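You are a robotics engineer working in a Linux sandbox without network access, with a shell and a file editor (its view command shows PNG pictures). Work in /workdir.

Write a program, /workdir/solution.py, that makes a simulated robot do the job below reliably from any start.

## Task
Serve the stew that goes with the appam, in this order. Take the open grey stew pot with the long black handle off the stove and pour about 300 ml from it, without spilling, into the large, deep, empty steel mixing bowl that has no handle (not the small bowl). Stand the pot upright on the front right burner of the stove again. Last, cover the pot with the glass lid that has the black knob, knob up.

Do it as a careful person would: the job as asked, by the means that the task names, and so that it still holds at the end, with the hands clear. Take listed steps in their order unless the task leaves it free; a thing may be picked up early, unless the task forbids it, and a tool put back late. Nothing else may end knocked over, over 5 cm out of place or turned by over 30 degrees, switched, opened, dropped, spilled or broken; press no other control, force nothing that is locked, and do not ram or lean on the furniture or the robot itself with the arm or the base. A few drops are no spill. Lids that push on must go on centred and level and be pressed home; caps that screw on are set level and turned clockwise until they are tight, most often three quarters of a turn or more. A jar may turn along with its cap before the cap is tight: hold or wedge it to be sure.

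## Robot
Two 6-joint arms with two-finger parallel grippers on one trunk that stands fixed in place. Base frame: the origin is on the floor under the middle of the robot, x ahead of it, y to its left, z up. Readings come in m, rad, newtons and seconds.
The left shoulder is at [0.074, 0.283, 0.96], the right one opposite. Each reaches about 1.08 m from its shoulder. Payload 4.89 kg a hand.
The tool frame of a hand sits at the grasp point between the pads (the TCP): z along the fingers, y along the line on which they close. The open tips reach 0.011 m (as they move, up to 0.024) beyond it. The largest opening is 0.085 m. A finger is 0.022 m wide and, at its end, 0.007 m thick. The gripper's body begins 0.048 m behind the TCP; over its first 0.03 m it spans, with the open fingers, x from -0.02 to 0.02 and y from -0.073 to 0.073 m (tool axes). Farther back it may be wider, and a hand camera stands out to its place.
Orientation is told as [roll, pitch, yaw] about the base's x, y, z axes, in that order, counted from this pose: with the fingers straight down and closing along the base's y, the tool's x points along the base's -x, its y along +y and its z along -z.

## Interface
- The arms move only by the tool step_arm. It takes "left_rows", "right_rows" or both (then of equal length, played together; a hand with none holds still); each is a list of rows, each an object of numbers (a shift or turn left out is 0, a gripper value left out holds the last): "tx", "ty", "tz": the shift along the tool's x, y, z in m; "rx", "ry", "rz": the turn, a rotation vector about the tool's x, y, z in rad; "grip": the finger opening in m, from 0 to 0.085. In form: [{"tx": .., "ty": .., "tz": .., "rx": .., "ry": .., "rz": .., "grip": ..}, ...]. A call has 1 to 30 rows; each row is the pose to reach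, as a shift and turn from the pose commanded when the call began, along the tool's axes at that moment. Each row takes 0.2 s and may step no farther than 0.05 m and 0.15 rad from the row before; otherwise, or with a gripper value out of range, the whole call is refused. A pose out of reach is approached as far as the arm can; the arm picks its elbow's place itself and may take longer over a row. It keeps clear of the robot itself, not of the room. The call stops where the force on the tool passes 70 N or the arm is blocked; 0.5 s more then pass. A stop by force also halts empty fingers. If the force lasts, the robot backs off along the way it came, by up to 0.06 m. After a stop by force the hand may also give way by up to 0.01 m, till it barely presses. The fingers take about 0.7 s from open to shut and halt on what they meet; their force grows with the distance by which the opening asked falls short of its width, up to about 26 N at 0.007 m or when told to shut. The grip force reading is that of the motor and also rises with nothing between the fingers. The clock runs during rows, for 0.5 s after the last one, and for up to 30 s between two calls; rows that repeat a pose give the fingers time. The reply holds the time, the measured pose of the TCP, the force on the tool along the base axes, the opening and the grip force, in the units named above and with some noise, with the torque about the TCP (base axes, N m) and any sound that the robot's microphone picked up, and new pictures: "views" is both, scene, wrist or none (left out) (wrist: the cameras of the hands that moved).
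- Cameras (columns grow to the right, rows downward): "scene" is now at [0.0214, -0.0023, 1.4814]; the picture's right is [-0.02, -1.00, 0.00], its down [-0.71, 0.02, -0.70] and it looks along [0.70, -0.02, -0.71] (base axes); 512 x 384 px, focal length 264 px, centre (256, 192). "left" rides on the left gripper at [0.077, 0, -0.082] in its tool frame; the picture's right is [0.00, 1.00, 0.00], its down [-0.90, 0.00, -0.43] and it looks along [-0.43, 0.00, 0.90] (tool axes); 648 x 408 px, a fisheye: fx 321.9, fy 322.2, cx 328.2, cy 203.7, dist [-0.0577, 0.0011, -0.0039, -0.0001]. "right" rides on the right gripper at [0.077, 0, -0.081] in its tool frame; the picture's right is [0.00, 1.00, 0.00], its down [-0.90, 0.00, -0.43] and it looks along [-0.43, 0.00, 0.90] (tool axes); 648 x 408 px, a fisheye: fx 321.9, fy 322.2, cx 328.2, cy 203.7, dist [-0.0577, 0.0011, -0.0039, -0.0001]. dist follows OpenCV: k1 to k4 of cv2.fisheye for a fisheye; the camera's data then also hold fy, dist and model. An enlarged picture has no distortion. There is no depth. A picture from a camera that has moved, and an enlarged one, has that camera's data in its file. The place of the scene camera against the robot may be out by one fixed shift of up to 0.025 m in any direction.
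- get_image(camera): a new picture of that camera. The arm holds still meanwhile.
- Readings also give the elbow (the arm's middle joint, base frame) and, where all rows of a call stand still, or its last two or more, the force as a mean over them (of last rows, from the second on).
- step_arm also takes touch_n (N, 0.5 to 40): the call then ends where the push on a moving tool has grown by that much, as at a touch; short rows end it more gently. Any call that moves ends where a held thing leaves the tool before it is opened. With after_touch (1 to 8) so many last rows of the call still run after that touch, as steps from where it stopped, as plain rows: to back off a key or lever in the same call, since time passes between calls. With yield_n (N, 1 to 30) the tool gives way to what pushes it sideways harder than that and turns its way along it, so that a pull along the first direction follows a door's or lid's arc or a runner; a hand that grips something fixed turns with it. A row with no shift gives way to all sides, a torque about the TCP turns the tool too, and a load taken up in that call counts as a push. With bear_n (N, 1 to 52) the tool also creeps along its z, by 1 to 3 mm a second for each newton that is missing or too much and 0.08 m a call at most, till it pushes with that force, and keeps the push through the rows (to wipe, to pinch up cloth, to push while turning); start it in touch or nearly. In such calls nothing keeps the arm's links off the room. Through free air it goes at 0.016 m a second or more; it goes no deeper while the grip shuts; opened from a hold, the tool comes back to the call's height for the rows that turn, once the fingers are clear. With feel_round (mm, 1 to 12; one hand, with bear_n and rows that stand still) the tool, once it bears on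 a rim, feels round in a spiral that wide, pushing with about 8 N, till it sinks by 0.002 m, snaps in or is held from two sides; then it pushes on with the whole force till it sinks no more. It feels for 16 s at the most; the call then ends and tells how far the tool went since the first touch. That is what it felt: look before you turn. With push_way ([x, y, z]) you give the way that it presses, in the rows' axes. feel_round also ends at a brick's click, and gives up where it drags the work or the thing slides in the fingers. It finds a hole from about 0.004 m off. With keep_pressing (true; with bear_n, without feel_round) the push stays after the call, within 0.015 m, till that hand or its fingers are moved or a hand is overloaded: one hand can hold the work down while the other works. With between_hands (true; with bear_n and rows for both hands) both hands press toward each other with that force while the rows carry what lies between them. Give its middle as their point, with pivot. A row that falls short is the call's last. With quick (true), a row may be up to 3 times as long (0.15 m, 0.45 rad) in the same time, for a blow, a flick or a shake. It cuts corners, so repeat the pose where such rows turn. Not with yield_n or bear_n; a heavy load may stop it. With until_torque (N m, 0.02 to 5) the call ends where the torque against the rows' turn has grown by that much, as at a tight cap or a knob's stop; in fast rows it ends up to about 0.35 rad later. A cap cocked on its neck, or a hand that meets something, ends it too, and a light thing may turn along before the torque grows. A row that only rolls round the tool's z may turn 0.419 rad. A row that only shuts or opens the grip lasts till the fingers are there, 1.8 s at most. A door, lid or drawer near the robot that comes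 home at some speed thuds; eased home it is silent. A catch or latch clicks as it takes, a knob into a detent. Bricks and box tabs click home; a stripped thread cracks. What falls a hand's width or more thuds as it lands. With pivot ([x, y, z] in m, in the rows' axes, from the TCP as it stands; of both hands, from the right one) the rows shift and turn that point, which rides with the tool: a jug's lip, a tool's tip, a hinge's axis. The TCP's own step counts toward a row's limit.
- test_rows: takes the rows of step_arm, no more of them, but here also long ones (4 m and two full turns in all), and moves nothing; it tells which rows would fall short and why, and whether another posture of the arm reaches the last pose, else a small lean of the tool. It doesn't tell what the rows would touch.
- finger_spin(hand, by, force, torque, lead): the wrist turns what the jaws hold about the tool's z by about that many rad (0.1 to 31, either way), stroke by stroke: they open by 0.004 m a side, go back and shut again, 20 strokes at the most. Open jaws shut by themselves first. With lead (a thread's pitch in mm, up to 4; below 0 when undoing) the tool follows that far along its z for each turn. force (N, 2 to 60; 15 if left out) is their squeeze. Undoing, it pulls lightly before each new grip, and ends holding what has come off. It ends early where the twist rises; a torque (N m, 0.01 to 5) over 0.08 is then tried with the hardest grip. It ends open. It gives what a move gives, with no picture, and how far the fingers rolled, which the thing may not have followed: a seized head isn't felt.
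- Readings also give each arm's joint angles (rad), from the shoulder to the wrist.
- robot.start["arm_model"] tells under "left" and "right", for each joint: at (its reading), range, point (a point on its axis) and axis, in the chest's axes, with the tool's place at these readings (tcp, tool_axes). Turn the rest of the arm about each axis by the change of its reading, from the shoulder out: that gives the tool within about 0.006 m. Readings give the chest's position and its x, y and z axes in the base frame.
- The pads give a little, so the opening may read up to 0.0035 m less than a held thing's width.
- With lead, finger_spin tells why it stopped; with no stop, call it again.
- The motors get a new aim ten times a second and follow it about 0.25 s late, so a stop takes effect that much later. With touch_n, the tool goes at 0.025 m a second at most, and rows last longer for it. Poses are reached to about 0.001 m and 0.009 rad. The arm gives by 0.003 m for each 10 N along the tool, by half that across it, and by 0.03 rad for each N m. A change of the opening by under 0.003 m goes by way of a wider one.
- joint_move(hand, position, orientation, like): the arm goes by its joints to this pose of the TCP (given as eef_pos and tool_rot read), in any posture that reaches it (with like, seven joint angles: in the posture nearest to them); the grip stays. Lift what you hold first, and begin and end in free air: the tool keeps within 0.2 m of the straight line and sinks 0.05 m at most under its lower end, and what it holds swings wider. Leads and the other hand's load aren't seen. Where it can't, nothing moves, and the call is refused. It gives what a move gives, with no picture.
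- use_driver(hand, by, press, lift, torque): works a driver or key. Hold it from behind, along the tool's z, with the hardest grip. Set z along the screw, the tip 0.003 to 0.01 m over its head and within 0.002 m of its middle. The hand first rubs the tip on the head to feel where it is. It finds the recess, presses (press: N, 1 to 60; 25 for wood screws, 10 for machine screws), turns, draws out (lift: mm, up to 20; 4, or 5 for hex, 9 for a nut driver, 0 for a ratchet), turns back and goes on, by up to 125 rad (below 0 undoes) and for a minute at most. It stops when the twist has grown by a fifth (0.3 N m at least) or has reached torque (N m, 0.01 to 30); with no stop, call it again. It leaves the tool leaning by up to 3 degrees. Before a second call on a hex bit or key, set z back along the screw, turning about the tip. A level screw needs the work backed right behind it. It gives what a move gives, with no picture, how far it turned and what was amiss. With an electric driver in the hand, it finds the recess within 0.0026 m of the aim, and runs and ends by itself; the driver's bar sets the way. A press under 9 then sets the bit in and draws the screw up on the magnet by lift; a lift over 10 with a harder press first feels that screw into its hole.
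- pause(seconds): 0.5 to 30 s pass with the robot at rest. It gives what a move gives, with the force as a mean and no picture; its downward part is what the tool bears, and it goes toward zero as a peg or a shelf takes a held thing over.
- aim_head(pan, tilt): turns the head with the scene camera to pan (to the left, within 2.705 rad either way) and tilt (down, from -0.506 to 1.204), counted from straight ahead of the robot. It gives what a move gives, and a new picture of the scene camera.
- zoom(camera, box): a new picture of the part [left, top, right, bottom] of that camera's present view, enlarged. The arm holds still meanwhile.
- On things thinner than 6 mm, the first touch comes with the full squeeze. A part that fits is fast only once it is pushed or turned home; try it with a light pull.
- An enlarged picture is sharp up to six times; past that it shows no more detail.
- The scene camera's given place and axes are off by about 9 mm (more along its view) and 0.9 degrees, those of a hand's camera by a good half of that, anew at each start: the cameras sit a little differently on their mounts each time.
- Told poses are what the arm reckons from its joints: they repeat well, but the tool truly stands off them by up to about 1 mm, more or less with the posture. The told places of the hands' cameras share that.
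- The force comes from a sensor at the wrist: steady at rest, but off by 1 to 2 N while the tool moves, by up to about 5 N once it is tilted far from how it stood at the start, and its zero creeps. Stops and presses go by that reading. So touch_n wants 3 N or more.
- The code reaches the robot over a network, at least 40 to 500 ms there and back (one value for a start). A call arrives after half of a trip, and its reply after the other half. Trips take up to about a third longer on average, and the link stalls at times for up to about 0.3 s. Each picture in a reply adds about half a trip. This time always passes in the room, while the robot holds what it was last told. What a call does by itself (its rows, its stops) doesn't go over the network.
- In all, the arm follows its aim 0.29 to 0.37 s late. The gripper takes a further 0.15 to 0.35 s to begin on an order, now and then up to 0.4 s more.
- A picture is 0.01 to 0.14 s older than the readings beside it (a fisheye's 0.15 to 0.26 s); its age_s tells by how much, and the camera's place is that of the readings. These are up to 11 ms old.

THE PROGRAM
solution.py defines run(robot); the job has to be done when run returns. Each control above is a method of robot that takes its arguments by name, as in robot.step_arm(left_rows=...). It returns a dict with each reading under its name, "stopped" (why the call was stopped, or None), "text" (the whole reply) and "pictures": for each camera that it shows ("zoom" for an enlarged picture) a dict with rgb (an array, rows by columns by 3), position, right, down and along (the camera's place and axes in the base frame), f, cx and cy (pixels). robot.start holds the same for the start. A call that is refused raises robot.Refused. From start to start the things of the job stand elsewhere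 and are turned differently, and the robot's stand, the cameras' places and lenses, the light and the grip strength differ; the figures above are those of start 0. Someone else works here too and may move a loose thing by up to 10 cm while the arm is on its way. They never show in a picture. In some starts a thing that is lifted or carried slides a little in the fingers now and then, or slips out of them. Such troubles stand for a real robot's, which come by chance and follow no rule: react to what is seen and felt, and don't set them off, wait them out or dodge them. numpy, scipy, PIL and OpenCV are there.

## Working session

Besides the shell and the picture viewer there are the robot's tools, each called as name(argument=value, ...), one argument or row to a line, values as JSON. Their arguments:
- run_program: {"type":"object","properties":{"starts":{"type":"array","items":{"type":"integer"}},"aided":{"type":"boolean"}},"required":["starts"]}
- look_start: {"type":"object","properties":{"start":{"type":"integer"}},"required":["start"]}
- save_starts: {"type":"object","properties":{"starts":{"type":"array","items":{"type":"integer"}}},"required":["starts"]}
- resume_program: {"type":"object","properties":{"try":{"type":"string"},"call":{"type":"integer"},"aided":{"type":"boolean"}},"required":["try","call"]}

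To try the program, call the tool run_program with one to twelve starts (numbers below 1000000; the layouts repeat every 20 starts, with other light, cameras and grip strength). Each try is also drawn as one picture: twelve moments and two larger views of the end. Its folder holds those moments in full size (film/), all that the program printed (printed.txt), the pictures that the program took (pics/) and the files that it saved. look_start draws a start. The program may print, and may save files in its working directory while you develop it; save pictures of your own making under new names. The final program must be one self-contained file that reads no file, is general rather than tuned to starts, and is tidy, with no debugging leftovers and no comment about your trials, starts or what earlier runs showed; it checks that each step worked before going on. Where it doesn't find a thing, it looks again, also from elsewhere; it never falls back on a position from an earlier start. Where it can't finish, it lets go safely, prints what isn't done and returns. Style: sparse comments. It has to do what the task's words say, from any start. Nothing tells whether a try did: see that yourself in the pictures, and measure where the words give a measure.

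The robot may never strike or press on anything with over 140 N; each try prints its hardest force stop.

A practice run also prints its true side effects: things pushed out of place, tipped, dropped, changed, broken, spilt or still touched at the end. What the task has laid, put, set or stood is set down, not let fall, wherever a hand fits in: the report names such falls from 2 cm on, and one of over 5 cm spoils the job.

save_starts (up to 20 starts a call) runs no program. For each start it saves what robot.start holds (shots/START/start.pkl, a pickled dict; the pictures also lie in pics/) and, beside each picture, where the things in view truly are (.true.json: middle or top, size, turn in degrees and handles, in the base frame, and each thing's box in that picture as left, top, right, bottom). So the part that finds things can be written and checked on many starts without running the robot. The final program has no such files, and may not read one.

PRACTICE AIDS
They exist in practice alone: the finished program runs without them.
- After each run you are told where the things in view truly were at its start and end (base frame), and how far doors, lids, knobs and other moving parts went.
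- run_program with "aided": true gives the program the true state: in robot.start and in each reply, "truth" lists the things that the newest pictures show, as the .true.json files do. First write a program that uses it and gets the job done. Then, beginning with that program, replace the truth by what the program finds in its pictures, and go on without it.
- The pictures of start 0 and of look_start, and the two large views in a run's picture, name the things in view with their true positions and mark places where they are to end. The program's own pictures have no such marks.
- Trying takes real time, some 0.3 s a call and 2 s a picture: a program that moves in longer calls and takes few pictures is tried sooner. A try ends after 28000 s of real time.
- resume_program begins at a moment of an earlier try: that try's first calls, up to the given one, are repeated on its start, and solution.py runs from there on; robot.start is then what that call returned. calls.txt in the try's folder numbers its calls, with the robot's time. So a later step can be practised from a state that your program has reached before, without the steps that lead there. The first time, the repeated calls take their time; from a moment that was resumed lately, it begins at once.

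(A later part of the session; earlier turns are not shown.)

View /tmp/m.png

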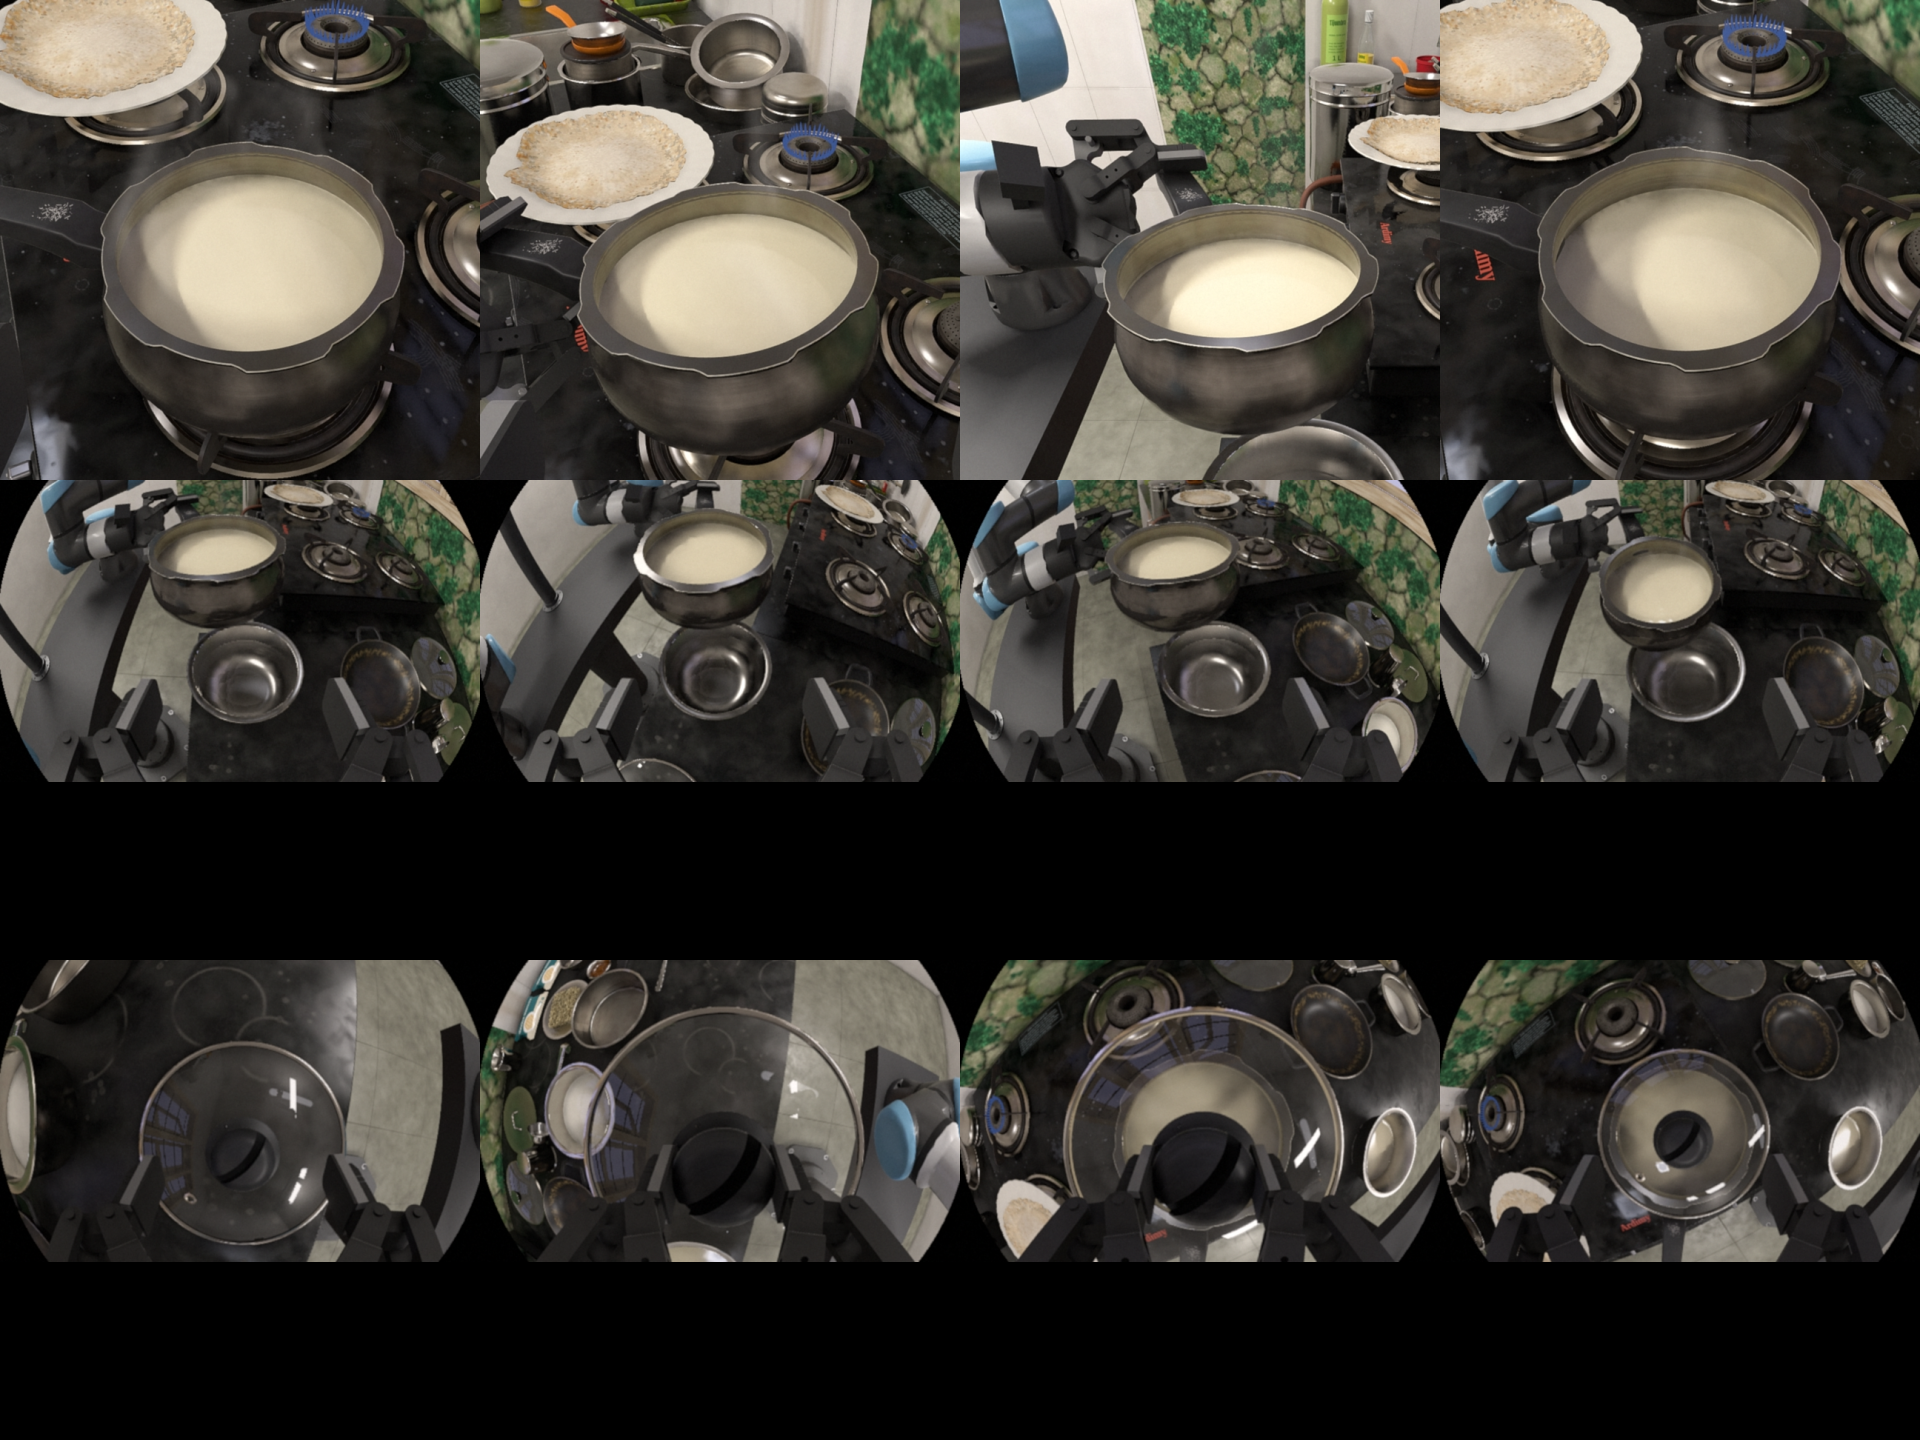

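```bash
cd /workdir && ls && cat build.sh && wc -l src/* dev/debug.py && cat src/a_geom.py
```

```text
__pycache__
build.sh
dev
pics
runs
shots
solution.py
src
start0
#!/bin/sh
cd /workdir; cat src/a_geom.py src/b_hand.py src/c_job.py "$@" > solution.py; python -m py_compile solution.py && python -m pyflakes solution.py 2>/dev/null; wc -l solution.py
  297 src/a_geom.py
  146 src/b_hand.py
  350 src/c_job.py
   38 dev/debug.py
  831 total
"""Pour 300 ml of stew into the mixing bowl, put the pot back on its burner and cover it."""
import cv2
import numpy as np
from scipy.ndimage import gaussian_filter, maximum_filter
from scipy.optimize import least_squares
from scipy.spatial.transform import Rotation

UP = np.array([0.0, 0.0, 1.0])
DOWN = np.diag([-1.0, 1.0, -1.0])

# Sizes of the things (m), and the heights at which their outlines are searched for.
POT_R, POT_LUG, POT_Z = 0.0844, 0.0036, 1.03
LUG_TO_HANDLE = np.radians(5.9)
BURNER_R, BURNER_BELOW_RIM = 0.0915, 0.134
BOWL_R, BOWL_Z = 0.0945, 0.893
LID_R, LID_Z, KNOB_ABOVE_RING = 0.1005, 0.81, 0.042

ML_PER_NEWTON = 99.0
PORTION = 300.0


class Trouble(Exception):
    """A step that didn't work."""


def rot(v):
    return Rotation.from_rotvec(np.asarray(v, float)).as_matrix()


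def rotvec(R):
    return Rotation.from_matrix(R).as_rotvec()


def heading(a):
    a = np.asarray(a, float)
    return np.stack([np.cos(a), np.sin(a), 0 * a], -1)


def flat(v):
    return float(np.hypot(v[0], v[1]))


def frame(z, y):
    z = z / np.linalg.norm(z)
    y = y - z * (y @ z)
    y = y / np.linalg.norm(y)
    return np.array([np.cross(y, z), y, z]).T


def leaning(azimuth, lean, roll=0.0):
    """Fingers down, rolled, then leant towards the azimuth (degrees)."""
    azimuth, lean, roll = np.radians([azimuth, lean, roll])
    return rot(UP * azimuth) @ rot([0, -lean, 0]) @ rot(UP * roll) @ DOWN


# ---------------------------------------------------------------- seeing

def camera_axes(pic):
    return np.array([pic['right'], pic['down'], pic['along']]).T


def remounted(pic, mount):
    """The picture with its camera shifted and turned on the hand (tool axes)."""
    turn = rot(pic['tool'] @ mount[3:])
    return dict(pic, position=pic['position'] + pic['tool'] @ mount[:3],
                **{k: turn @ pic[k] for k in ('right', 'down', 'along')})


def project(pic, points):
    x, y, z = np.moveaxis((points - pic['position']) @ camera_axes(pic), -1, 0)
    if pic.get('model') == 'fisheye':
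        r = np.hypot(x, y) + 1e-12
        t = np.arctan2(r, z)
        scale = np.where(t < 1.4, t * np.polyval([*pic['dist'][::-1], 1], t * t), 1e3) / r
    else:
        scale = 1 / np.maximum(z, 1e-6)
    return np.stack([pic['cx'] + pic['f'] * x * scale,
                     pic['cy'] + pic.get('fy', pic['f']) * y * scale], -1)


def rays_through(pic, uv):
    xy = (uv - [pic['cx'], pic['cy']]) / [pic['f'], pic.get('fy', pic['f'])]
    r = np.hypot(*xy.T) + 1e-12
    t = np.arctan(r)
    if pic.get('model') == 'fisheye':
        for _ in range(12):
            t = np.minimum(r / np.polyval([*pic['dist'][::-1], 1], t * t), 1.4)
    return np.c_[xy * (np.sin(t) / r)[:, None], np.cos(t)]


def pixels(pic, uv, blur=0.0):
    """Log brightness at these places of the picture; NaN outside it."""
    image = gaussian_filter(np.log(pic['rgb'].mean(2, dtype=np.float32) + 12), blur)
    uv = np.clip(uv - 0.5, -9, 9999).astype(np.float32)
    return cv2.remap(image, uv[..., 0], uv[..., 1], cv2.INTER_LINEAR, borderValue=np.nan)


def sample(pic, points, blur=0.0):
    return pixels(pic, project(pic, points), blur)


def circle_centres(pic, radius, z, low, high, step=0.003):
    """Likely centres of level circles of this radius at height z, best first."""
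    pad = radius + 4 * step
    xs, ys = (np.arange(a - pad, b + pad, step) for a, b in zip(low, high))
    grid = np.stack(np.broadcast_arrays(xs[:, None], ys[None, :], z), -1)
    gx, gy = (np.nan_to_num(g) for g in np.gradient(sample(pic, grid, 0.8)))
    field = (gx + 1j * gy) ** 2 / (gx * gx + gy * gy + 0.04 ** 2)
    n = int(pad / step)
    k = np.arange(-n, n + 1) * step
    w = k[:, None] + 1j * k[None, :]
    band = np.exp(-0.5 * ((np.abs(w) - radius) / step) ** 2)
    kernel = band * np.exp(2j * np.angle(w)) / band.sum()
    score = cv2.filter2D(field.real, -1, kernel.real) + cv2.filter2D(field.imag, -1, kernel.imag)
    score, grid = score[n:-n, n:-n], grid[n:-n, n:-n]
    peaks = (score == maximum_filter(score, 25)) & (score > 0.3)
    return grid[peaks][np.argsort(-score[peaks])][:5]


class Ring:
    """A round outline in space."""

    ANGLES = np.radians(np.arange(0, 360, 2))
    radius = None
    line_width = 0.0        # of the bright line that it shows as; 0 for the edge of a bright thing

    def __init__(self, centre, axes=np.eye(3)):
        self.centre, self.axes, self.seen = np.array(centre, float), axes, 0.0

    def profile(self, a):
        return np.full(np.shape(a), self.radius)

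    def moved(self, shift, turn=np.zeros(3)):
        """A copy, shifted, and turned about its own axes."""
        return type(self)(self.centre + shift, self.axes @ rot(turn))

    def slope(self):
        return np.degrees(np.arccos(min(1.0, self.axes[2, 2])))

    def tone(self, pic, inner, outer):
        """Typical log brightness between two radii."""
        points = np.linspace(inner, outer, 8)[:, None, None] * heading(self.ANGLES) @ self.axes.T
        values = sample(pic, self.centre + points)
        return np.nanmedian(values) if np.isfinite(values).any() else np.nan

    def trace(self, pic, reach, turns=(0.0,)):
        """The best match within reach in the picture, and the rays (camera axes) to its outline."""
        a, step = self.ANGLES, 0.5
        ways, mean = heading(a) @ self.axes.T, self.profile(a).mean()
        base = self.centre + mean * ways
        uv = project(pic, base)
        normal = (np.roll(uv, -1, 0) - np.roll(uv, 1, 0)) @ [[0, 1], [-1, 0]]
        normal /= np.linalg.norm(normal, axis=1, keepdims=True) + 1e-9
        sight = self.centre - pic['position']
        scale, axes = pic['f'] / np.linalg.norm(sight), frame(sight, pic['down']) * [1, 1, 1.5]
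        radial, *gains = (((project(pic, base + 1e-4 * v) - uv) * normal).sum(1) / 1e-4 for v in (ways, *axes.T))
        gains = np.array(gains)

        span = int((2.5 * reach + 0.008) * scale / step) + 16
        view = pixels(pic, uv + np.arange(-span, span + 1)[:, None, None] * step * normal)
        sigma = max(1.1, 0.4 * self.line_width * scale) / step
        if self.line_width:
            view, gap = gaussian_filter(view, (0.6 * sigma, 0)), int(2.2 * sigma)
            strength = 0.5 * (view - np.maximum(np.roll(view, gap, 0), np.roll(view, -gap, 0)))
        else:
            strength = -gaussian_filter(view, (sigma, 0), order=(1, 0)) * sigma
        strength = np.nan_to_num(strength).clip(0)
        vote = gaussian_filter(strength / (strength + 0.04), (max(1.5, 0.05 * reach * scale / step), 0))
        columns = np.arange(len(a))

        def rows(offsets):
            return np.clip(np.rint(offsets / step).astype(int) + span, 0, 2 * span)

        shifts = np.linspace(-reach, reach, 21)
        trials = np.stack(np.meshgrid(shifts, shifts, shifts), -1).reshape(-1, 3)
        shapes = [(self.profile(a - t) - mean) * radial for t in turns]
        offsets = trials @ gains[:, ::3]
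        scores = np.array([vote[rows(s[::3] + offsets), columns[::3]].mean(1) for s in shapes])
        i, j = np.unravel_index(scores.argmax(), scores.shape)
        window = rows(shapes[i] + trials[j] @ gains + np.arange(-7, 8)[:, None] * step).clip(1, 2 * span - 1)
        best = window[strength[window, columns].argmax(0), columns]
        low, top, high = (strength[best + k, columns] for k in (-1, 0, 1))
        seen = (top > 0.012) & (top > low) & (top > high)
        peak = best - span + 0.5 * (high - low) / np.maximum(2 * top - low - high, 1e-9)
        ring = self.moved(axes @ trials[j], UP * turns[i])
        return ring, rays_through(pic, (uv + peak[:, None] * step * normal)[seen])

    def misses(self, pic, rays):
        """By how much the rays pass the outline, as seen from the camera."""
        eye, rays = (pic['position'] - self.centre) @ self.axes, rays @ camera_axes(pic).T @ self.axes
        hit = eye[:2] - rays[:, :2] * eye[2] / rays[:, 2:]
        r = np.hypot(*hit.T)
        slant = (rays[:, :2] * hit).sum(1) / r / rays[:, 2]
        return (r - self.profile(np.arctan2(hit[:, 1], hit[:, 0]))) / np.hypot(1, slant)

    def fit(self, views, shift=0.03, tilt=0.03, turn=0.1, calibrate=False):
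        """Fit to (picture, rays) pairs. Returns the ring and the correction of the camera's mount."""
        freedom = np.r_[shift, shift, shift, tilt, tilt, turn, np.repeat([0.004, 0.007], 3) * calibrate]

        def unpack(x):
            x = x * freedom
            ring, mount = self.moved(x[:3], x[3:6]), x[6:]
            return ring, mount, np.concatenate([ring.misses(remounted(p, mount), rays) for p, rays in views])

        def errors(x):
            miss = unpack(x)[2] / 0.0005
            return np.r_[0.4 * miss / (1 + miss ** 2) ** 0.3, x]

        ring, mount, miss = unpack(least_squares(errors, np.zeros(12), max_nfev=30).x)
        ring.seen = (np.abs(miss) < 0.0008).sum() / len(self.ANGLES) / len(views)
        return ring, mount

    def find(self, pic, reach=0.02, tilt=0.01, turns=(0.0,)):
        """The ring as this picture shows it, within reach of its present place."""
        ring = self
        for bound in (reach, 0.005, 0.002):
            ring, rays = ring.trace(pic, bound, turns)
            ring, _ = ring.fit([(pic, rays)], tilt=tilt)
            turns = np.radians([-4, -2, 0, 2, 4]) if len(turns) > 1 else turns
        return ring

    @classmethod
    def spot(cls, pic, z, low, high, seen, guesses=()):
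        """Such things at about height z in this area, the most clearly seen first."""
        guesses = [*guesses, *map(cls, circle_centres(pic, cls.radius, z, low, high))]
        rings = [ring for ring in (guess.find(pic) for guess in guesses)
                 if ring.seen > seen and abs(ring.centre[2] - z) < 0.03 and ring.looks_right(pic)]
        return sorted(rings, key=lambda ring: -ring.seen)

    def again(self, pic, seen):
        """The same thing in a new picture, even if it was moved; None if it isn't there."""
        near = self.centre[:2]
        return next(iter(self.spot(pic, self.centre[2], near - 0.13, near + 0.13, seen, [self])), None)


class Bowl(Ring):
    radius = BOWL_R

    def looks_right(self, pic):
        """A broad steel rim, and nothing white inside."""
        rim = self.tone(pic, 0.086, 0.092)
        return rim > self.tone(pic, 0.102, 0.12) + 0.55 and rim > self.tone(pic, 0.01, 0.05) - 0.7


class Lid(Ring):
    radius, line_width = LID_R, 0.003

    def looks_right(self, pic):
        """A steel ring round clear glass, with a dark knob."""
        rim, glass = self.tone(pic, LID_R - 0.001, LID_R + 0.001), self.tone(pic, 0.04, 0.08)
        knob = self.moved(0.03 * UP).tone(pic, 0.002, 0.02)
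        return rim > max(glass, knob) + 0.2 and glass < self.tone(pic, 0.11, 0.13) + 0.6


class Pot(Ring):
    """The pot's flange with its six lugs; the x axis points at the middle of one."""

    radius, line_width = POT_R, 0.001

    def profile(self, a):
        off = np.abs((a + np.pi / 6) % (np.pi / 3) - np.pi / 6)
        return POT_R + POT_LUG * np.clip(0.5 + (np.radians(15) - off) / np.radians(4.5), 0, 1)

    def looks_right(self, pic):
        """Pale stew in a dark pot."""
        return self.tone(pic, 0.005, 0.04) > self.tone(pic, 0.1, 0.12) + 0.7

    def find(self, pic, reach=0.03, tilt=0.05, turns=np.radians(np.arange(-28, 29, 4))):
        return super().find(pic, reach, tilt, turns)

    def handle(self):
        return np.arctan2(self.axes[1, 0], self.axes[0, 0]) + LUG_TO_HANDLE

    def turned_to_handle(self, pics):
        """The same pot with its x axis at the lug where the handle's two straight edges show."""
        along, across = np.arange(0.115, 0.18, 0.001)[:, None, None], np.linspace(-0.02, 0.02, 81)[:, None]
        scores = np.zeros(6)
        for k in range(6):
            a = self.handle() + k * np.pi / 3
            strip = self.centre - 0.003 * UP + along * heading(a) + across * heading(a + np.pi / 2)
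            for pic in pics:
                slope = np.nan_to_num(gaussian_filter(sample(pic, strip), 1.5, order=(0, 1)))
                edges = np.abs(np.median(slope, 0))
                scores[k] += min(edges[5:24].max(), edges[-24:-5].max())
        if scores.max() < 1.8 * np.sort(scores)[-2]:
            raise Trouble("the pot's handle wasn't found")
        return self.moved(0, UP * scores.argmax() * np.pi / 3)

    def burner(self, pics):
        """Where the rim is when the pot stands in the middle of the burner under it."""
        shifts = np.arange(-0.04, 0.0401, 0.001)
        centres = self.centre + np.stack(np.meshgrid(shifts, shifts, -BURNER_BELOW_RIM), -1).reshape(-1, 1, 3)
        ways, score = heading(self.ANGLES[::3]), 0
        for pic in pics:
            inner, ring, outer = (sample(pic, centres + (BURNER_R + d) * ways) for d in (-0.0045, 0, 0.0045))
            score += np.nan_to_num(ring - np.maximum(inner, outer)).clip(0, 0.6).mean(1) / len(pics)
        return centres[score.argmax(), 0] + BURNER_BELOW_RIM * UP if score.max() > 0.07 else self.centre
```

```bash
cd /workdir && cat src/b_hand.py && cat dev/debug.py
```

```text
# ---------------------------------------------------------------- moving

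class Hand:
    """One arm: its commanded pose, its moves and its camera."""

    def __init__(self, robot, name):
        self.robot, self.name, self.reply = robot, name, robot.start
        self.aim = self.pose()
        model = robot.start['arm_model'][name]
        self.base = np.add(model['point'][0], robot.start['chest position'])
        pic, (p, R) = robot.start['pictures'][name], self.aim
        self.eye, self.eye_axes = R.T @ (pic['position'] - p), R.T @ camera_axes(pic)
        self.mount = np.zeros(6)

    def read(self, what):
        return np.array(self.reply[f'{self.name}_{what}'], float)

    def pose(self):
        return self.read('eef_pos'), Rotation.from_euler('xyz', self.read('tool_rot')).as_matrix() @ DOWN

    def rows(self, poses, grip=None):
        p0, R0 = self.aim
        extra = {} if grip is None else {'grip': grip}
        rows = [np.r_[R0.T @ (p - p0), rotvec(R0.T @ R)].tolist() for p, R in poses]
        return {f'{self.name}_rows': [dict(zip(('tx', 'ty', 'tz', 'rx', 'ry', 'rz'), r), **extra) for r in rows]}

    def reaches(self, poses):
        return 'every row is in reach' in self.robot.test_rows(**self.rows(poses))['text']

    def play(self, poses, grip=None, touch=None):
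        """Run through the poses. With touch (N), tells whether it ended at one."""
        options = {} if touch is None else {'touch_n': touch}
        for i in range(0, len(poses), 30):
            self.reply = self.robot.step_arm(**self.rows(poses[i:i + 30], grip), **options)
            stopped = self.reply['stopped']
            if stopped or 'out of reach' in self.reply['text']:
                self.aim = self.pose()
                if touch and stopped and 'as much as was asked' in stopped:
                    return True
                raise Trouble(f'{self.name} hand: {stopped or "a pose is out of reach"}')
            self.aim = poses[i:i + 30][-1]
        return False

    def move(self, p, R=None, step=0.04, turn=0.12, gently=False, **options):
        """A straight move; gently, it speeds up and slows down within one call."""
        p0, R0 = self.aim
        shift, spin = p - p0, np.zeros(3) if R is None else rotvec(R @ R0.T)
        n = max(np.linalg.norm(shift) / step, np.linalg.norm(spin) / turn, 1)
        n = int(np.ceil(min(30, n * np.pi / 2) if gently else n))
        shares = np.arange(1, n + 1) / n
        if gently:
            shares = (1 - np.cos(np.pi * shares)) / 2
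        return self.play([(p0 + s * shift, rot(s * spin) @ R0) for s in shares], **options)

    def grip(self, opening):
        self.play([self.aim] * 2, grip=opening)
        return float(self.read('opening'))

    def load(self, seconds=1.5):
        """The downward force on the hand at rest."""
        self.robot.pause(seconds=1.0)
        self.reply = self.robot.pause(seconds=seconds)
        return -self.read('mean force')[2]

    def postures(self, postures):
        """Go through these joint angles."""
        start = self.robot.start
        model = start['arm_model'][self.name]
        for angles in postures:
            p, R = np.array(model['tcp']), np.array(model['tool_axes']).T
            for angle, at, point, axis in list(zip(angles, model['at'], model['point'], model['axis']))[::-1]:
                turn = rot(np.multiply(axis, angle - at))
                p, R = point + turn @ (p - point), turn @ R
            rpy = Rotation.from_matrix(R @ DOWN).as_euler('xyz')
            self.reply = self.robot.joint_move(hand=self.name, position=(p + start['chest position']).tolist(),
                                               orientation=rpy.tolist(), like=list(angles))
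            self.aim = self.pose()
            if self.reply['stopped']:
                raise Trouble(f'{self.name} hand: {self.reply["stopped"]}')

    def watch(self, eye, target):
        """Put the camera at eye, upright, and point it at the target."""
        R = frame(target - eye, -UP) @ self.eye_axes.T
        self.move(eye - R @ self.eye, R)

    def look(self, centre=None, radius=None):
        """A picture of everything in view, or an enlarged one of a sphere."""
        p, R = self.pose()
        if centre is None:
            pic = self.robot.get_image(camera=self.name)['pictures'][self.name]
        else:
            lens = dict(self.robot.start['pictures'][self.name], position=p + R @ self.eye,
                        **dict(zip(('right', 'down', 'along'), (R @ self.eye_axes).T)))
            uv, size = project(lens, centre), lens['rgb'].shape[1::-1]
            half = lens['f'] * np.arctan(radius / np.linalg.norm(centre - lens['position']))
            box = np.r_[np.maximum(uv - half, 0), np.minimum(uv + half, size)].astype(int)
            pic = self.robot.zoom(camera=self.name, box=box.tolist())['pictures']['zoom']
        return remounted(dict(pic, tool=R), self.mount)

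    def azimuth(self, point):
        return np.degrees(np.arctan2(point[1] - self.base[1], point[0] - self.base[0]))


class Hold:
    """Where a held thing sits in the hand."""

    def __init__(self, hand, thing):
        self.hand, self.kind = hand, type(thing)
        p, R = hand.pose()
        self.centre, self.axes = R.T @ (thing.centre - p), R.T @ thing.axes

    def thing(self):
        p, R = self.hand.pose()
        return self.kind(p + R @ self.centre, R @ self.axes)

    def pose(self, centre, axes):
        """The hand's pose that puts the thing there."""
        R = axes @ self.axes.T
        return centre - R @ self.centre, R


class HandleGrip:
    """Poses for a slanted grip: one finger under the handle's root, the other on top further out.

    The pot's weight wedges the handle between them. Poses are told by the lower finger's corner.
    """

    CORNER = np.array([0.011, 0.038, 0.0145])
    OPENING, WALL, LEDGE = 0.076, 0.0925, 0.037

    def __init__(self, pot):
        self.centre, self.way = pot.centre, heading(pot.handle())
        self.slant = heading(pot.handle() - np.radians(20))

    def pose(self, out, below, roll=54):
        roll = np.radians(roll)
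        R = frame(np.cross(self.slant, UP), -(self.slant * np.cos(roll) + UP * np.sin(roll)))
        corner = self.centre + out * self.way + 0.0103 * np.cross(self.way, UP) - below * UP
        return corner - R @ self.CORNER, R

    def corner(self, hand):
        p, R = hand.pose()
        corner = p + R @ self.CORNER - self.centre
        return corner @ self.way, -corner[2]


# ---- development log
import time as _time, pickle as _pickle
np.set_printoptions(precision=1, suppress=True, linewidth=200)
_T0 = _time.time(); _LOG = open('log.txt', 'w', buffering=1); _PICS = []
def log(*a): print(round(_time.time() - _T0), *a, file=_LOG)
def desc(r):
    if r is None: return 'None'
    return f"{type(r).__name__} {r.centre*1000} n{np.degrees(r.axes[:2,2])} yaw {np.degrees(np.arctan2(r.axes[1,0], r.axes[0,0])):.1f} seen {r.seen:.2f}"
def _wrap(cls, name, after):
    f = getattr(cls, name)
    def g(self, *a, **k):
        try: r = f(self, *a, **k)
        except Exception as e:
            log(name, 'RAISED', repr(e)); raise
        after(self, r, *a, **k); return r
    setattr(cls, name, g)
def _state(h):
    p, R = h.pose()
    return f"{h.name} t{h.reply['clock']} p{p*1000} F{h.read('contact_force')} M{h.read('moment')} open {h.read('opening')*1000:.1f} ff {h.read('finger_force'):.0f} sag {(p-h.aim[0])*1000} {np.degrees(rotvec(R@h.aim[1].T))} q{h.read('joint angles')}"
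def _played(h, r, poses, grip=None, touch=None):
    snd = [l for l in h.reply['text'].split('\n') if 'sound' in l.lower() or 'hear' in l.lower() or 'microphone' in l.lower()]
    log('  play', len(poses), grip, touch, r, _state(h), *snd)
_wrap(Hand, 'play', _played)
_wrap(Hand, 'load', lambda h, r, *a: log('  load', round(float(r), 2), h.reply['clock'], h.reply[h.name + '_mean force'], h.reply[h.name + '_moment']))
def _looked(h, pic, *a):
    _PICS.append(1); _pickle.dump(pic, open(f'p{len(_PICS):02d}_{h.name}.pkl', 'wb')); log('  look', f'p{len(_PICS):02d}_{h.name}')
_wrap(Hand, 'look', _looked)
_wrap(Hand, 'reaches', lambda h, r, *a: log('  reaches', r))
_wrap(Ring, 'find', lambda s, r, *a, **k: log('    find', desc(s), '->', desc(r)))
_wrap(Ring, 'again', lambda s, r, *a, **k: log('  again', desc(r)))
_wrap(HandleGrip, 'corner', lambda s, r, *a: log('  corner', np.array(r) * 1000))
_wrap(Job, 'measure_pot', lambda j, r: log('POT', desc(j.pot), 'burner', j.burner * 1000, 'mount', j.left.mount[:3] * 1000, np.degrees(j.left.mount[3:])))
_wrap(Job, 'calibrate_right', lambda j, r: log('RMOUNT', j.right.mount[:3] * 1000, np.degrees(j.right.mount[3:])))
_wrap(Job, 'check_hold', lambda j, r: log('HOLD', j.hold.centre * 1000, np.degrees(rotvec(j.hold.axes)), desc(j.hold.thing())))
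for _n in ('search', 'seat_grip', 'take_pot', 'carry_to_bowl', 'pour', 'return_pot', 'take_lid', 'put_lid', 'cover_pot', 'watch_bowl'):
    if hasattr(Job, _n): _wrap(Job, _n, lambda j, r, *a, _n=_n, **k: log('DONE', _n, desc(r) if isinstance(r, Ring) else r))
```

```bash
cd /workdir && cat src/c_job.py
```

```text
# ---------------------------------------------------------------- the job

# Joint angles that turn the left wrist over, from fingers down to fingers level.
WRIST_TURN = [(-0.1, -0.1, 0, 1.6, 1.3, 0.6, -0.3), (-0.1, -0.1, 0, 1.6, 1.0, 0.25, -0.3),
              (-0.1, -0.1, 0, 1.6, 0.8, -0.25, -0.3), (-0.1, -0.1, 0, 1.6, 0.4, -0.25, -0.3),
              (-0.1, -0.1, 0, 1.6, 0.0, -0.5, -0.3), (-0.1, -0.1, 0, 1.6, 0.0, -1.0, -0.3),
              (-0.1, -0.1, 0, 1.6, 0.0, -1.6, -0.5), (0.1, 0.0, 0, 1.6, 0.0, -2.2, -0.7)]
WRIST_DOWN = (-0.1, -0.2, 0, 1.47, 1.26, 1.57, -0.1)
LEFT_REST, RIGHT_REST = np.array([0.5, 0.35, 1.3]), np.array([0.38, -0.45, 1.25])
STOVE_VIEWS = np.array([[0.6, 0.33, 1.3], [0.6, 0.12, 1.3], [0.6, 0.55, 1.3]])
COUNTER_VIEWS = np.array([[0.48, -0.25, 1.27], [0.55, -0.5, 1.22], [0.55, -0.02, 1.22]])


class Job:
    def __init__(self, robot):
        self.left, self.right = Hand(robot, 'left'), Hand(robot, 'right')
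        self.to_do = ['pouring the stew', 'standing the pot on its burner', 'covering the pot']

    def run(self):
        self.bowl = self.search(Bowl, BOWL_Z)
        self.right.move(RIGHT_REST, DOWN)
        self.measure_pot()
        self.take_pot()
        try:
            self.pour()
            self.to_do.remove('pouring the stew')
        finally:
            self.return_pot()
        self.to_do.remove('standing the pot on its burner')
        self.cover_pot()
        self.to_do.remove('covering the pot')

    def search(self, kind, z):
        """Find a thing on the counter with the right hand's camera, and confirm it from close by."""
        hand = self.right
        for view in COUNTER_VIEWS:
            hand.move(view, DOWN)
            for guess in kind.spot(hand.look(), z, (0.3, -0.85), (0.85, 0.25), 0.5):
                hand.move(np.r_[guess.centre[:2], z + 0.22], DOWN)
                thing = guess.again(hand.look(), 0.75)
                if thing:
                    return thing
        raise Trouble(f"the {kind.__name__.lower()} wasn't found")

    # ---- the pot

    def pot_from_above(self):
        """Pictures of the pot with the wrist rolled three ways, each with the pot as it shows there."""
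        hand = self.left
        for view in STOVE_VIEWS:
            hand.move(view, leaning(0, 5))
            for pot in Pot.spot(hand.look(), POT_Z, (0.5, -0.05), (0.98, 0.7), 0.35):
                sights = []
                for roll in (-90, 0, 90):
                    R = leaning(0, 15, roll)
                    hand.move(pot.centre - [0.04, 0, 0] - 0.17 * R[:, 2], R)
                    pic = hand.look(pot.centre - [0.03, 0, 0], 0.17)
                    pot = pot.again(pic, 0.8)
                    if not pot:
                        break
                    sights.append((pic, pot))
                else:
                    return sights
        raise Trouble("the pot wasn't found")

    def pot_from_front(self, pot):
        """The pot as the turned-over left hand sees it."""
        self.left.move(pot.centre + [-0.18, 0, 0.085], leaning(5, 82, 180))
        for pic in (self.left.look(*zoom) for zoom in ((pot.centre - [0.02, 0, 0.04], 0.17), ())):
            found = pot.again(pic, 0.7)
            if found:
                return pic, found
        raise Trouble('the pot is not where it was')

    def measure_pot(self):
        """Find the pot, its handle and its burner; the views also calibrate the left camera."""
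        hand = self.left
        sights = self.pot_from_above()
        views = [(pic, pot.trace(pic, 0.001)[1]) for pic, pot in sights]
        pot, mount = sights[0][1].fit(views, calibrate=True)
        pot = pot.turned_to_handle([remounted(pic, mount) for pic, _ in views])
        hand.move(LEFT_REST, DOWN)
        hand.postures(WRIST_TURN)
        pic, seen = self.pot_from_front(pot)
        if np.linalg.norm(seen.centre - pot.centre) < 0.025:
            views.append((pic, seen.trace(pic, 0.001)[1]))
            pot, mount = pot.fit(views, calibrate=True)
            self.pot = pot
        else:
            self.pot = seen.find(remounted(pic, mount))
        hand.mount = mount
        self.burner = pot.burner([remounted(pic, mount) for pic, _ in views])

    def watch_stove(self):
        self.right.watch(self.burner + [-0.1, -0.24, 0.28], self.burner + 0.03 * UP)

    def see_pot(self, guess):
        """The pot as the right hand sees it near the guess, with the picture."""
        pic = self.right.look(guess.centre, 0.13)
        turns = np.radians(np.arange(-12, 13, 3))
        tries = [guess.moved(0, turn) for turn in np.r_[np.zeros((1, 3)), 0.1 * heading(np.arange(4) * np.pi / 2)]]
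        for start in tries:
            pot = start.find(pic, tilt=0.1, turns=turns)
            if pot.seen > 0.75:
                return pot, pic
        return None, pic

    def calibrate_right(self):
        self.watch_stove()
        seen, pic = self.see_pot(self.pot)
        if seen and np.linalg.norm(seen.centre - self.pot.centre) < 0.03:
            views = [(pic, seen.trace(pic, 0.001)[1])]
            self.right.mount = self.pot.fit(views, shift=0.0005, tilt=0.003, turn=0.003, calibrate=True)[1]

    def seat_grip(self, grip):
        """Feel for the pot's wall and the ledge under the handle, and shut the fingers there."""
        hand, below = self.left, grip.LEDGE + 0.005
        if hand.move(*grip.pose(grip.WALL + 0.01, below), step=0.005, touch=4):
            return False
        if not hand.move(*grip.pose(grip.WALL - 0.007, below), step=0.001, touch=3):
            return False
        out = grip.corner(hand)[0] + 0.002
        hand.move(*grip.pose(out, below))
        if not hand.move(*grip.pose(out, grip.LEDGE - 0.007), step=0.001, touch=3):
            return False
        below = grip.corner(hand)[1]
        if out > grip.WALL + 0.006 or below > grip.LEDGE + 0.0035:
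            return False
        hand.play([grip.pose(out, below, roll) for roll in (51, 48, 46, 44, 43)])
        return 0.066 < hand.grip(0.0) < 0.072

    def leave_handle(self, pot):
        hand, grip = self.left, HandleGrip(pot)
        hand.grip(grip.OPENING)
        out, below = grip.corner(hand)
        low = max(below, grip.LEDGE) + 0.005
        hand.move(*grip.pose(out + 0.004, low, 55), step=0.003, turn=0.06)
        hand.move(*grip.pose(0.22, low, 55), step=0.02)
        hand.move(*grip.pose(0.23, -0.05))

    def take_pot(self):
        hand = self.left
        for attempt in range(4):
            grip = HandleGrip(self.pot)
            path = [grip.pose(0.23, -0.05), grip.pose(0.21, grip.LEDGE + 0.005), grip.pose(0.09, grip.LEDGE, 43)]
            if not hand.reaches(path):
                raise Trouble("the pot's handle is out of reach")
            hand.move(*path[0], grip=grip.OPENING)
            if not self.right.mount.any():
                self.calibrate_right()
            hand.move(*path[1])
            empty = hand.load(0.5)
            if self.seat_grip(grip):
                self.hold = Hold(hand, self.pot)
                p, R = hand.aim
                hand.move(p + 0.014 * UP, rot(0.04 * np.cross(UP, grip.way)) @ R, step=0.003, turn=0.01)
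                if hand.load(0.5) - empty > 12 and hand.read('opening') > 0.065:
                    hand.move(p + 0.05 * UP, step=0.006, gently=True)
                    self.check_hold()
                    return
                hand.move(p, R, step=0.003, turn=0.01)
            self.leave_handle(self.pot)
            self.pot = self.pot_from_front(self.pot)[1]
        raise Trouble("the pot's handle couldn't be gripped")

    def check_hold(self):
        """Measure how the pot sits in the fingers now."""
        seen, _ = self.see_pot(self.hold.thing())
        if seen:
            self.hold = Hold(self.left, seen)
        elif self.left.read('opening') < 0.02:
            raise Trouble('the pot is no longer in the hand')

    def pouring(self, yaw, tilt, height=None):
        """The hand's pose with the pot's far lip over the middle of the bowl."""
        way = heading(self.pot.handle())
        turn = rot(UP * np.radians(yaw)) @ rot(np.cross(way, UP) * np.radians(tilt))
        lip = self.bowl.centre + (0.116 - 0.001 * tilt) * UP
        if height is not None:
            lip[2] = height
        return self.hold.pose(lip + POT_R * turn @ way, turn @ self.pot.axes)

    def watch_bowl(self):
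        """Look at the bowl again; tells whether it is still where it was."""
        old = self.bowl.centre
        for eye in ([0, -0.19, 0.33], [0.08, -0.14, 0.36], [-0.08, -0.2, 0.33]):
            self.right.watch(old + eye, old + [0, 0.05, 0.02])
            found = self.bowl.again(self.right.look(), 0.5)
            if found:
                self.bowl = Bowl(found.centre)
                return flat(found.centre - old) < 0.015
        raise Trouble('the bowl is out of sight')

    def carry_to_bowl(self):
        hand, high = self.left, self.burner[2] + 0.05
        for _ in range(6):
            if not self.watch_bowl():
                continue
            for yaw in np.array([116, 101, 86, 131, 71]) - np.degrees(self.pot.handle()):
                if hand.reaches([self.pouring(yaw, 0, high), self.pouring(yaw, 13), self.pouring(yaw, 38)]):
                    break
            else:
                raise Trouble('the bowl is out of reach')
            hand.move(*self.pouring(yaw, 0, high), step=0.025, turn=0.04, gently=True)
            self.check_hold()
            if self.watch_bowl():
                hand.move(*self.pouring(yaw, 13), step=0.012, turn=0.03, gently=True)
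                if self.watch_bowl():
                    return yaw
                self.raise_pot()
        raise Trouble("the bowl doesn't stay in place")

    def raise_pot(self):
        """Level the pot at carrying height."""
        pot = self.hold.thing()
        axes = rot(UP * (pot.handle() - self.pot.handle())) @ self.pot.axes
        centre = np.r_[pot.centre[:2], self.burner[2] + 0.05]
        self.left.move(*self.hold.pose(centre, axes), step=0.012, turn=0.03, gently=True)

    def pour(self):
        """Pour by weight. The force reading shifts with the tilt, so amounts are weighed at one tilt."""
        hand, rest = self.left, 13
        yaw = self.carry_to_bowl()
        full = hand.load(2)
        tilt, poured = 29.0, 0.0
        for _ in range(6):
            ramp = rest + (tilt - rest) * (1 - np.cos(np.linspace(0, np.pi, 13)[1:])) / 2
            hand.play([self.pouring(yaw, a) for a in (*ramp, tilt, tilt)])
            for _ in range(3):
                if (full - hand.load(0.5)) * ML_PER_NEWTON > PORTION:
                    break
            hand.play([self.pouring(yaw, a) for a in (*ramp[-2::-1], rest)])
            poured = (full - hand.load(2)) * ML_PER_NEWTON
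            if poured > PORTION - 25:
                print(f'poured about {poured:.0f} ml')
                return
            tilt += min((PORTION - poured) / 28, 6)
        raise Trouble(f'only about {poured:.0f} ml came out')

    def return_pot(self):
        hand = self.left

        def over_burner(height):
            return self.hold.pose(self.burner + height * UP, self.pot.axes)

        self.raise_pot()
        hand.move(*over_burner(0.05), step=0.025, turn=0.04, gently=True)
        self.watch_stove()
        self.check_hold()
        hand.move(*over_burner(0.012), step=0.008, turn=0.03, gently=True)
        self.check_hold()
        hand.move(*over_burner(0.008), step=0.002, turn=0.01)
        if not hand.move(*over_burner(-0.012), step=0.001, touch=7):
            raise Trouble("the pot didn't meet the burner")
        self.leave_handle(Pot(self.burner, self.pot.axes))
        pot, _ = self.see_pot(Pot(self.burner, self.pot.axes))
        pot = pot or self.pot_from_front(Pot(self.burner, self.pot.axes))[1]
        if np.linalg.norm(pot.centre - self.burner) > 0.025 or pot.slope() > 6:
            raise Trouble("the pot doesn't stand well on its burner")
        self.pot = pot
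        self.right.move(RIGHT_REST, DOWN)
        hand.move(hand.aim[0] + 0.15 * UP)
        hand.postures([*WRIST_TURN[::-1], WRIST_DOWN])

    # ---- the lid

    def knob_attitude(self, hand, point):
        """The left hand leans to reach far, with its camera on the upper side."""
        return DOWN if hand is self.right else leaning(hand.azimuth(point) - 20, 25, 180)

    def take_lid(self, hand, lid):
        """Grip the knob and lift. Returns the hold, or None if the lid wasn't got."""
        for _ in range(4):
            R, knob = self.knob_attitude(hand, lid.centre), lid.centre + KNOB_ABOVE_RING * lid.axes[:, 2]
            if not hand.reaches([(knob + 0.14 * UP, R), (knob, R)]):
                return None
            hand.move(np.r_[knob[:2], max(hand.aim[0][2], knob[2] + 0.14)], R, grip=0.085)
            hand.move(knob + 0.07 * UP)
            found = lid.again(hand.look(), 0.5)
            if not found:
                return None
            still, lid = flat(found.centre - lid.centre) < 0.02, found
            if still:
                break
            hand.move(knob + 0.14 * UP)
        knob = lid.centre + KNOB_ABOVE_RING * lid.axes[:, 2]
        hand.move(knob + 0.025 * UP)
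        if hand.move(knob, step=0.004, touch=4):
            hand.move(hand.aim[0] + 0.003 * UP)
        if hand.aim[0][2] < knob[2] + 0.008 and 0.04 < hand.grip(0.0) < 0.056:
            hold = Hold(hand, lid)
            hand.move(hand.aim[0] + 0.02 * UP, step=0.005)
            return hold
        hand.grip(0.085)
        hand.move(hand.aim[0] + 0.1 * UP)
        return None

    def put_lid(self, hold, centre):
        """Lower the lid till it rests, and let go."""
        hand = hold.hand
        offset = hand.pose()[0] - hold.thing().centre
        hand.move(centre + offset + 0.02 * UP, step=0.015, gently=True)
        if not hand.move(centre + offset - 0.025 * UP, step=0.002, touch=4):
            raise Trouble('the lid found no support')
        hand.grip(0.085)
        hand.move(hand.aim[0] + 0.12 * UP, step=0.02)

    def bring_lid_nearer(self, lid):
        """The right hand moves the lid along the counter towards the bowl."""
        hold = self.take_lid(self.right, lid)
        if hold:
            spot = np.array([min(lid.centre[0], self.bowl.centre[0]), lid.centre[1], lid.centre[2]])
            while flat(spot - self.left.base) > 0.93 and flat(spot - self.bowl.centre) > 0.24:
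                spot[1] += 0.005
            self.put_lid(hold, spot)

    def cover_pot(self):
        hand = self.left
        for _ in range(5):
            lid = self.search(Lid, LID_Z)
            if flat(lid.centre - hand.base) > 0.98:
                self.bring_lid_nearer(lid)
                continue
            self.right.move(np.array([0.3, -0.6, 1.25]), DOWN)
            hold = self.take_lid(hand, lid)
            if not hold:
                hand.move(np.r_[hand.aim[0][:2], 1.2])
                hand.move(LEFT_REST, DOWN)
                continue
            high = self.pot.centre[2] + 0.11
            hand.move(np.r_[hand.aim[0][:2], high], step=0.03, gently=True)
            hand.look()
            hand.move(np.r_[self.pot.centre[:2], high], self.knob_attitude(hand, self.pot.centre), step=0.035, gently=True)
            hand.look()
            self.put_lid(hold, self.pot.centre)
            hand.look()
            self.watch_stove()
            self.right.look(self.pot.centre, 0.15)
            return
        raise Trouble("the lid couldn't be put on")


def run(robot):
    job = Job(robot)
    try:
        job.run()
    except (Trouble, robot.Refused) as trouble:
        print(f'Stopped: {trouble}. Not done: {", ".join(job.to_do)}.')
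```

```bash
cd /workdir && ls runs | tail -12; ls dev; ls runs/021_5; sed 's/ sag.*//' runs/021_5/log.txt | cut -c1-170 | grep -v '^[0-9]*     find' | head -130; nproc
```

```text
020_start0
020_start1
020_start12
020_start15
020_start3
020_start4
020_start5
020_start8
021_start0
021_start15
021_start17
021_start5
a_geom_polar.py
base.py
debug.py
dump.py
e1.py
e10.py
e11.py
e12.py
e13.py
e2.py
e3.py
e4.py
e5.py
e6.py
e7.py
e8.py
e9.py
grid.py
mont.py
p2png.py
t_burner.py
t_handle.py
t_held.py
t_lid.py
t_pot.py
t_reach.py
t_trace.py
tri.py
2ls: cannot access 'runs/021_5': No such file or directory
sed: can't read runs/021_5/log.txt: No such file or directory
```

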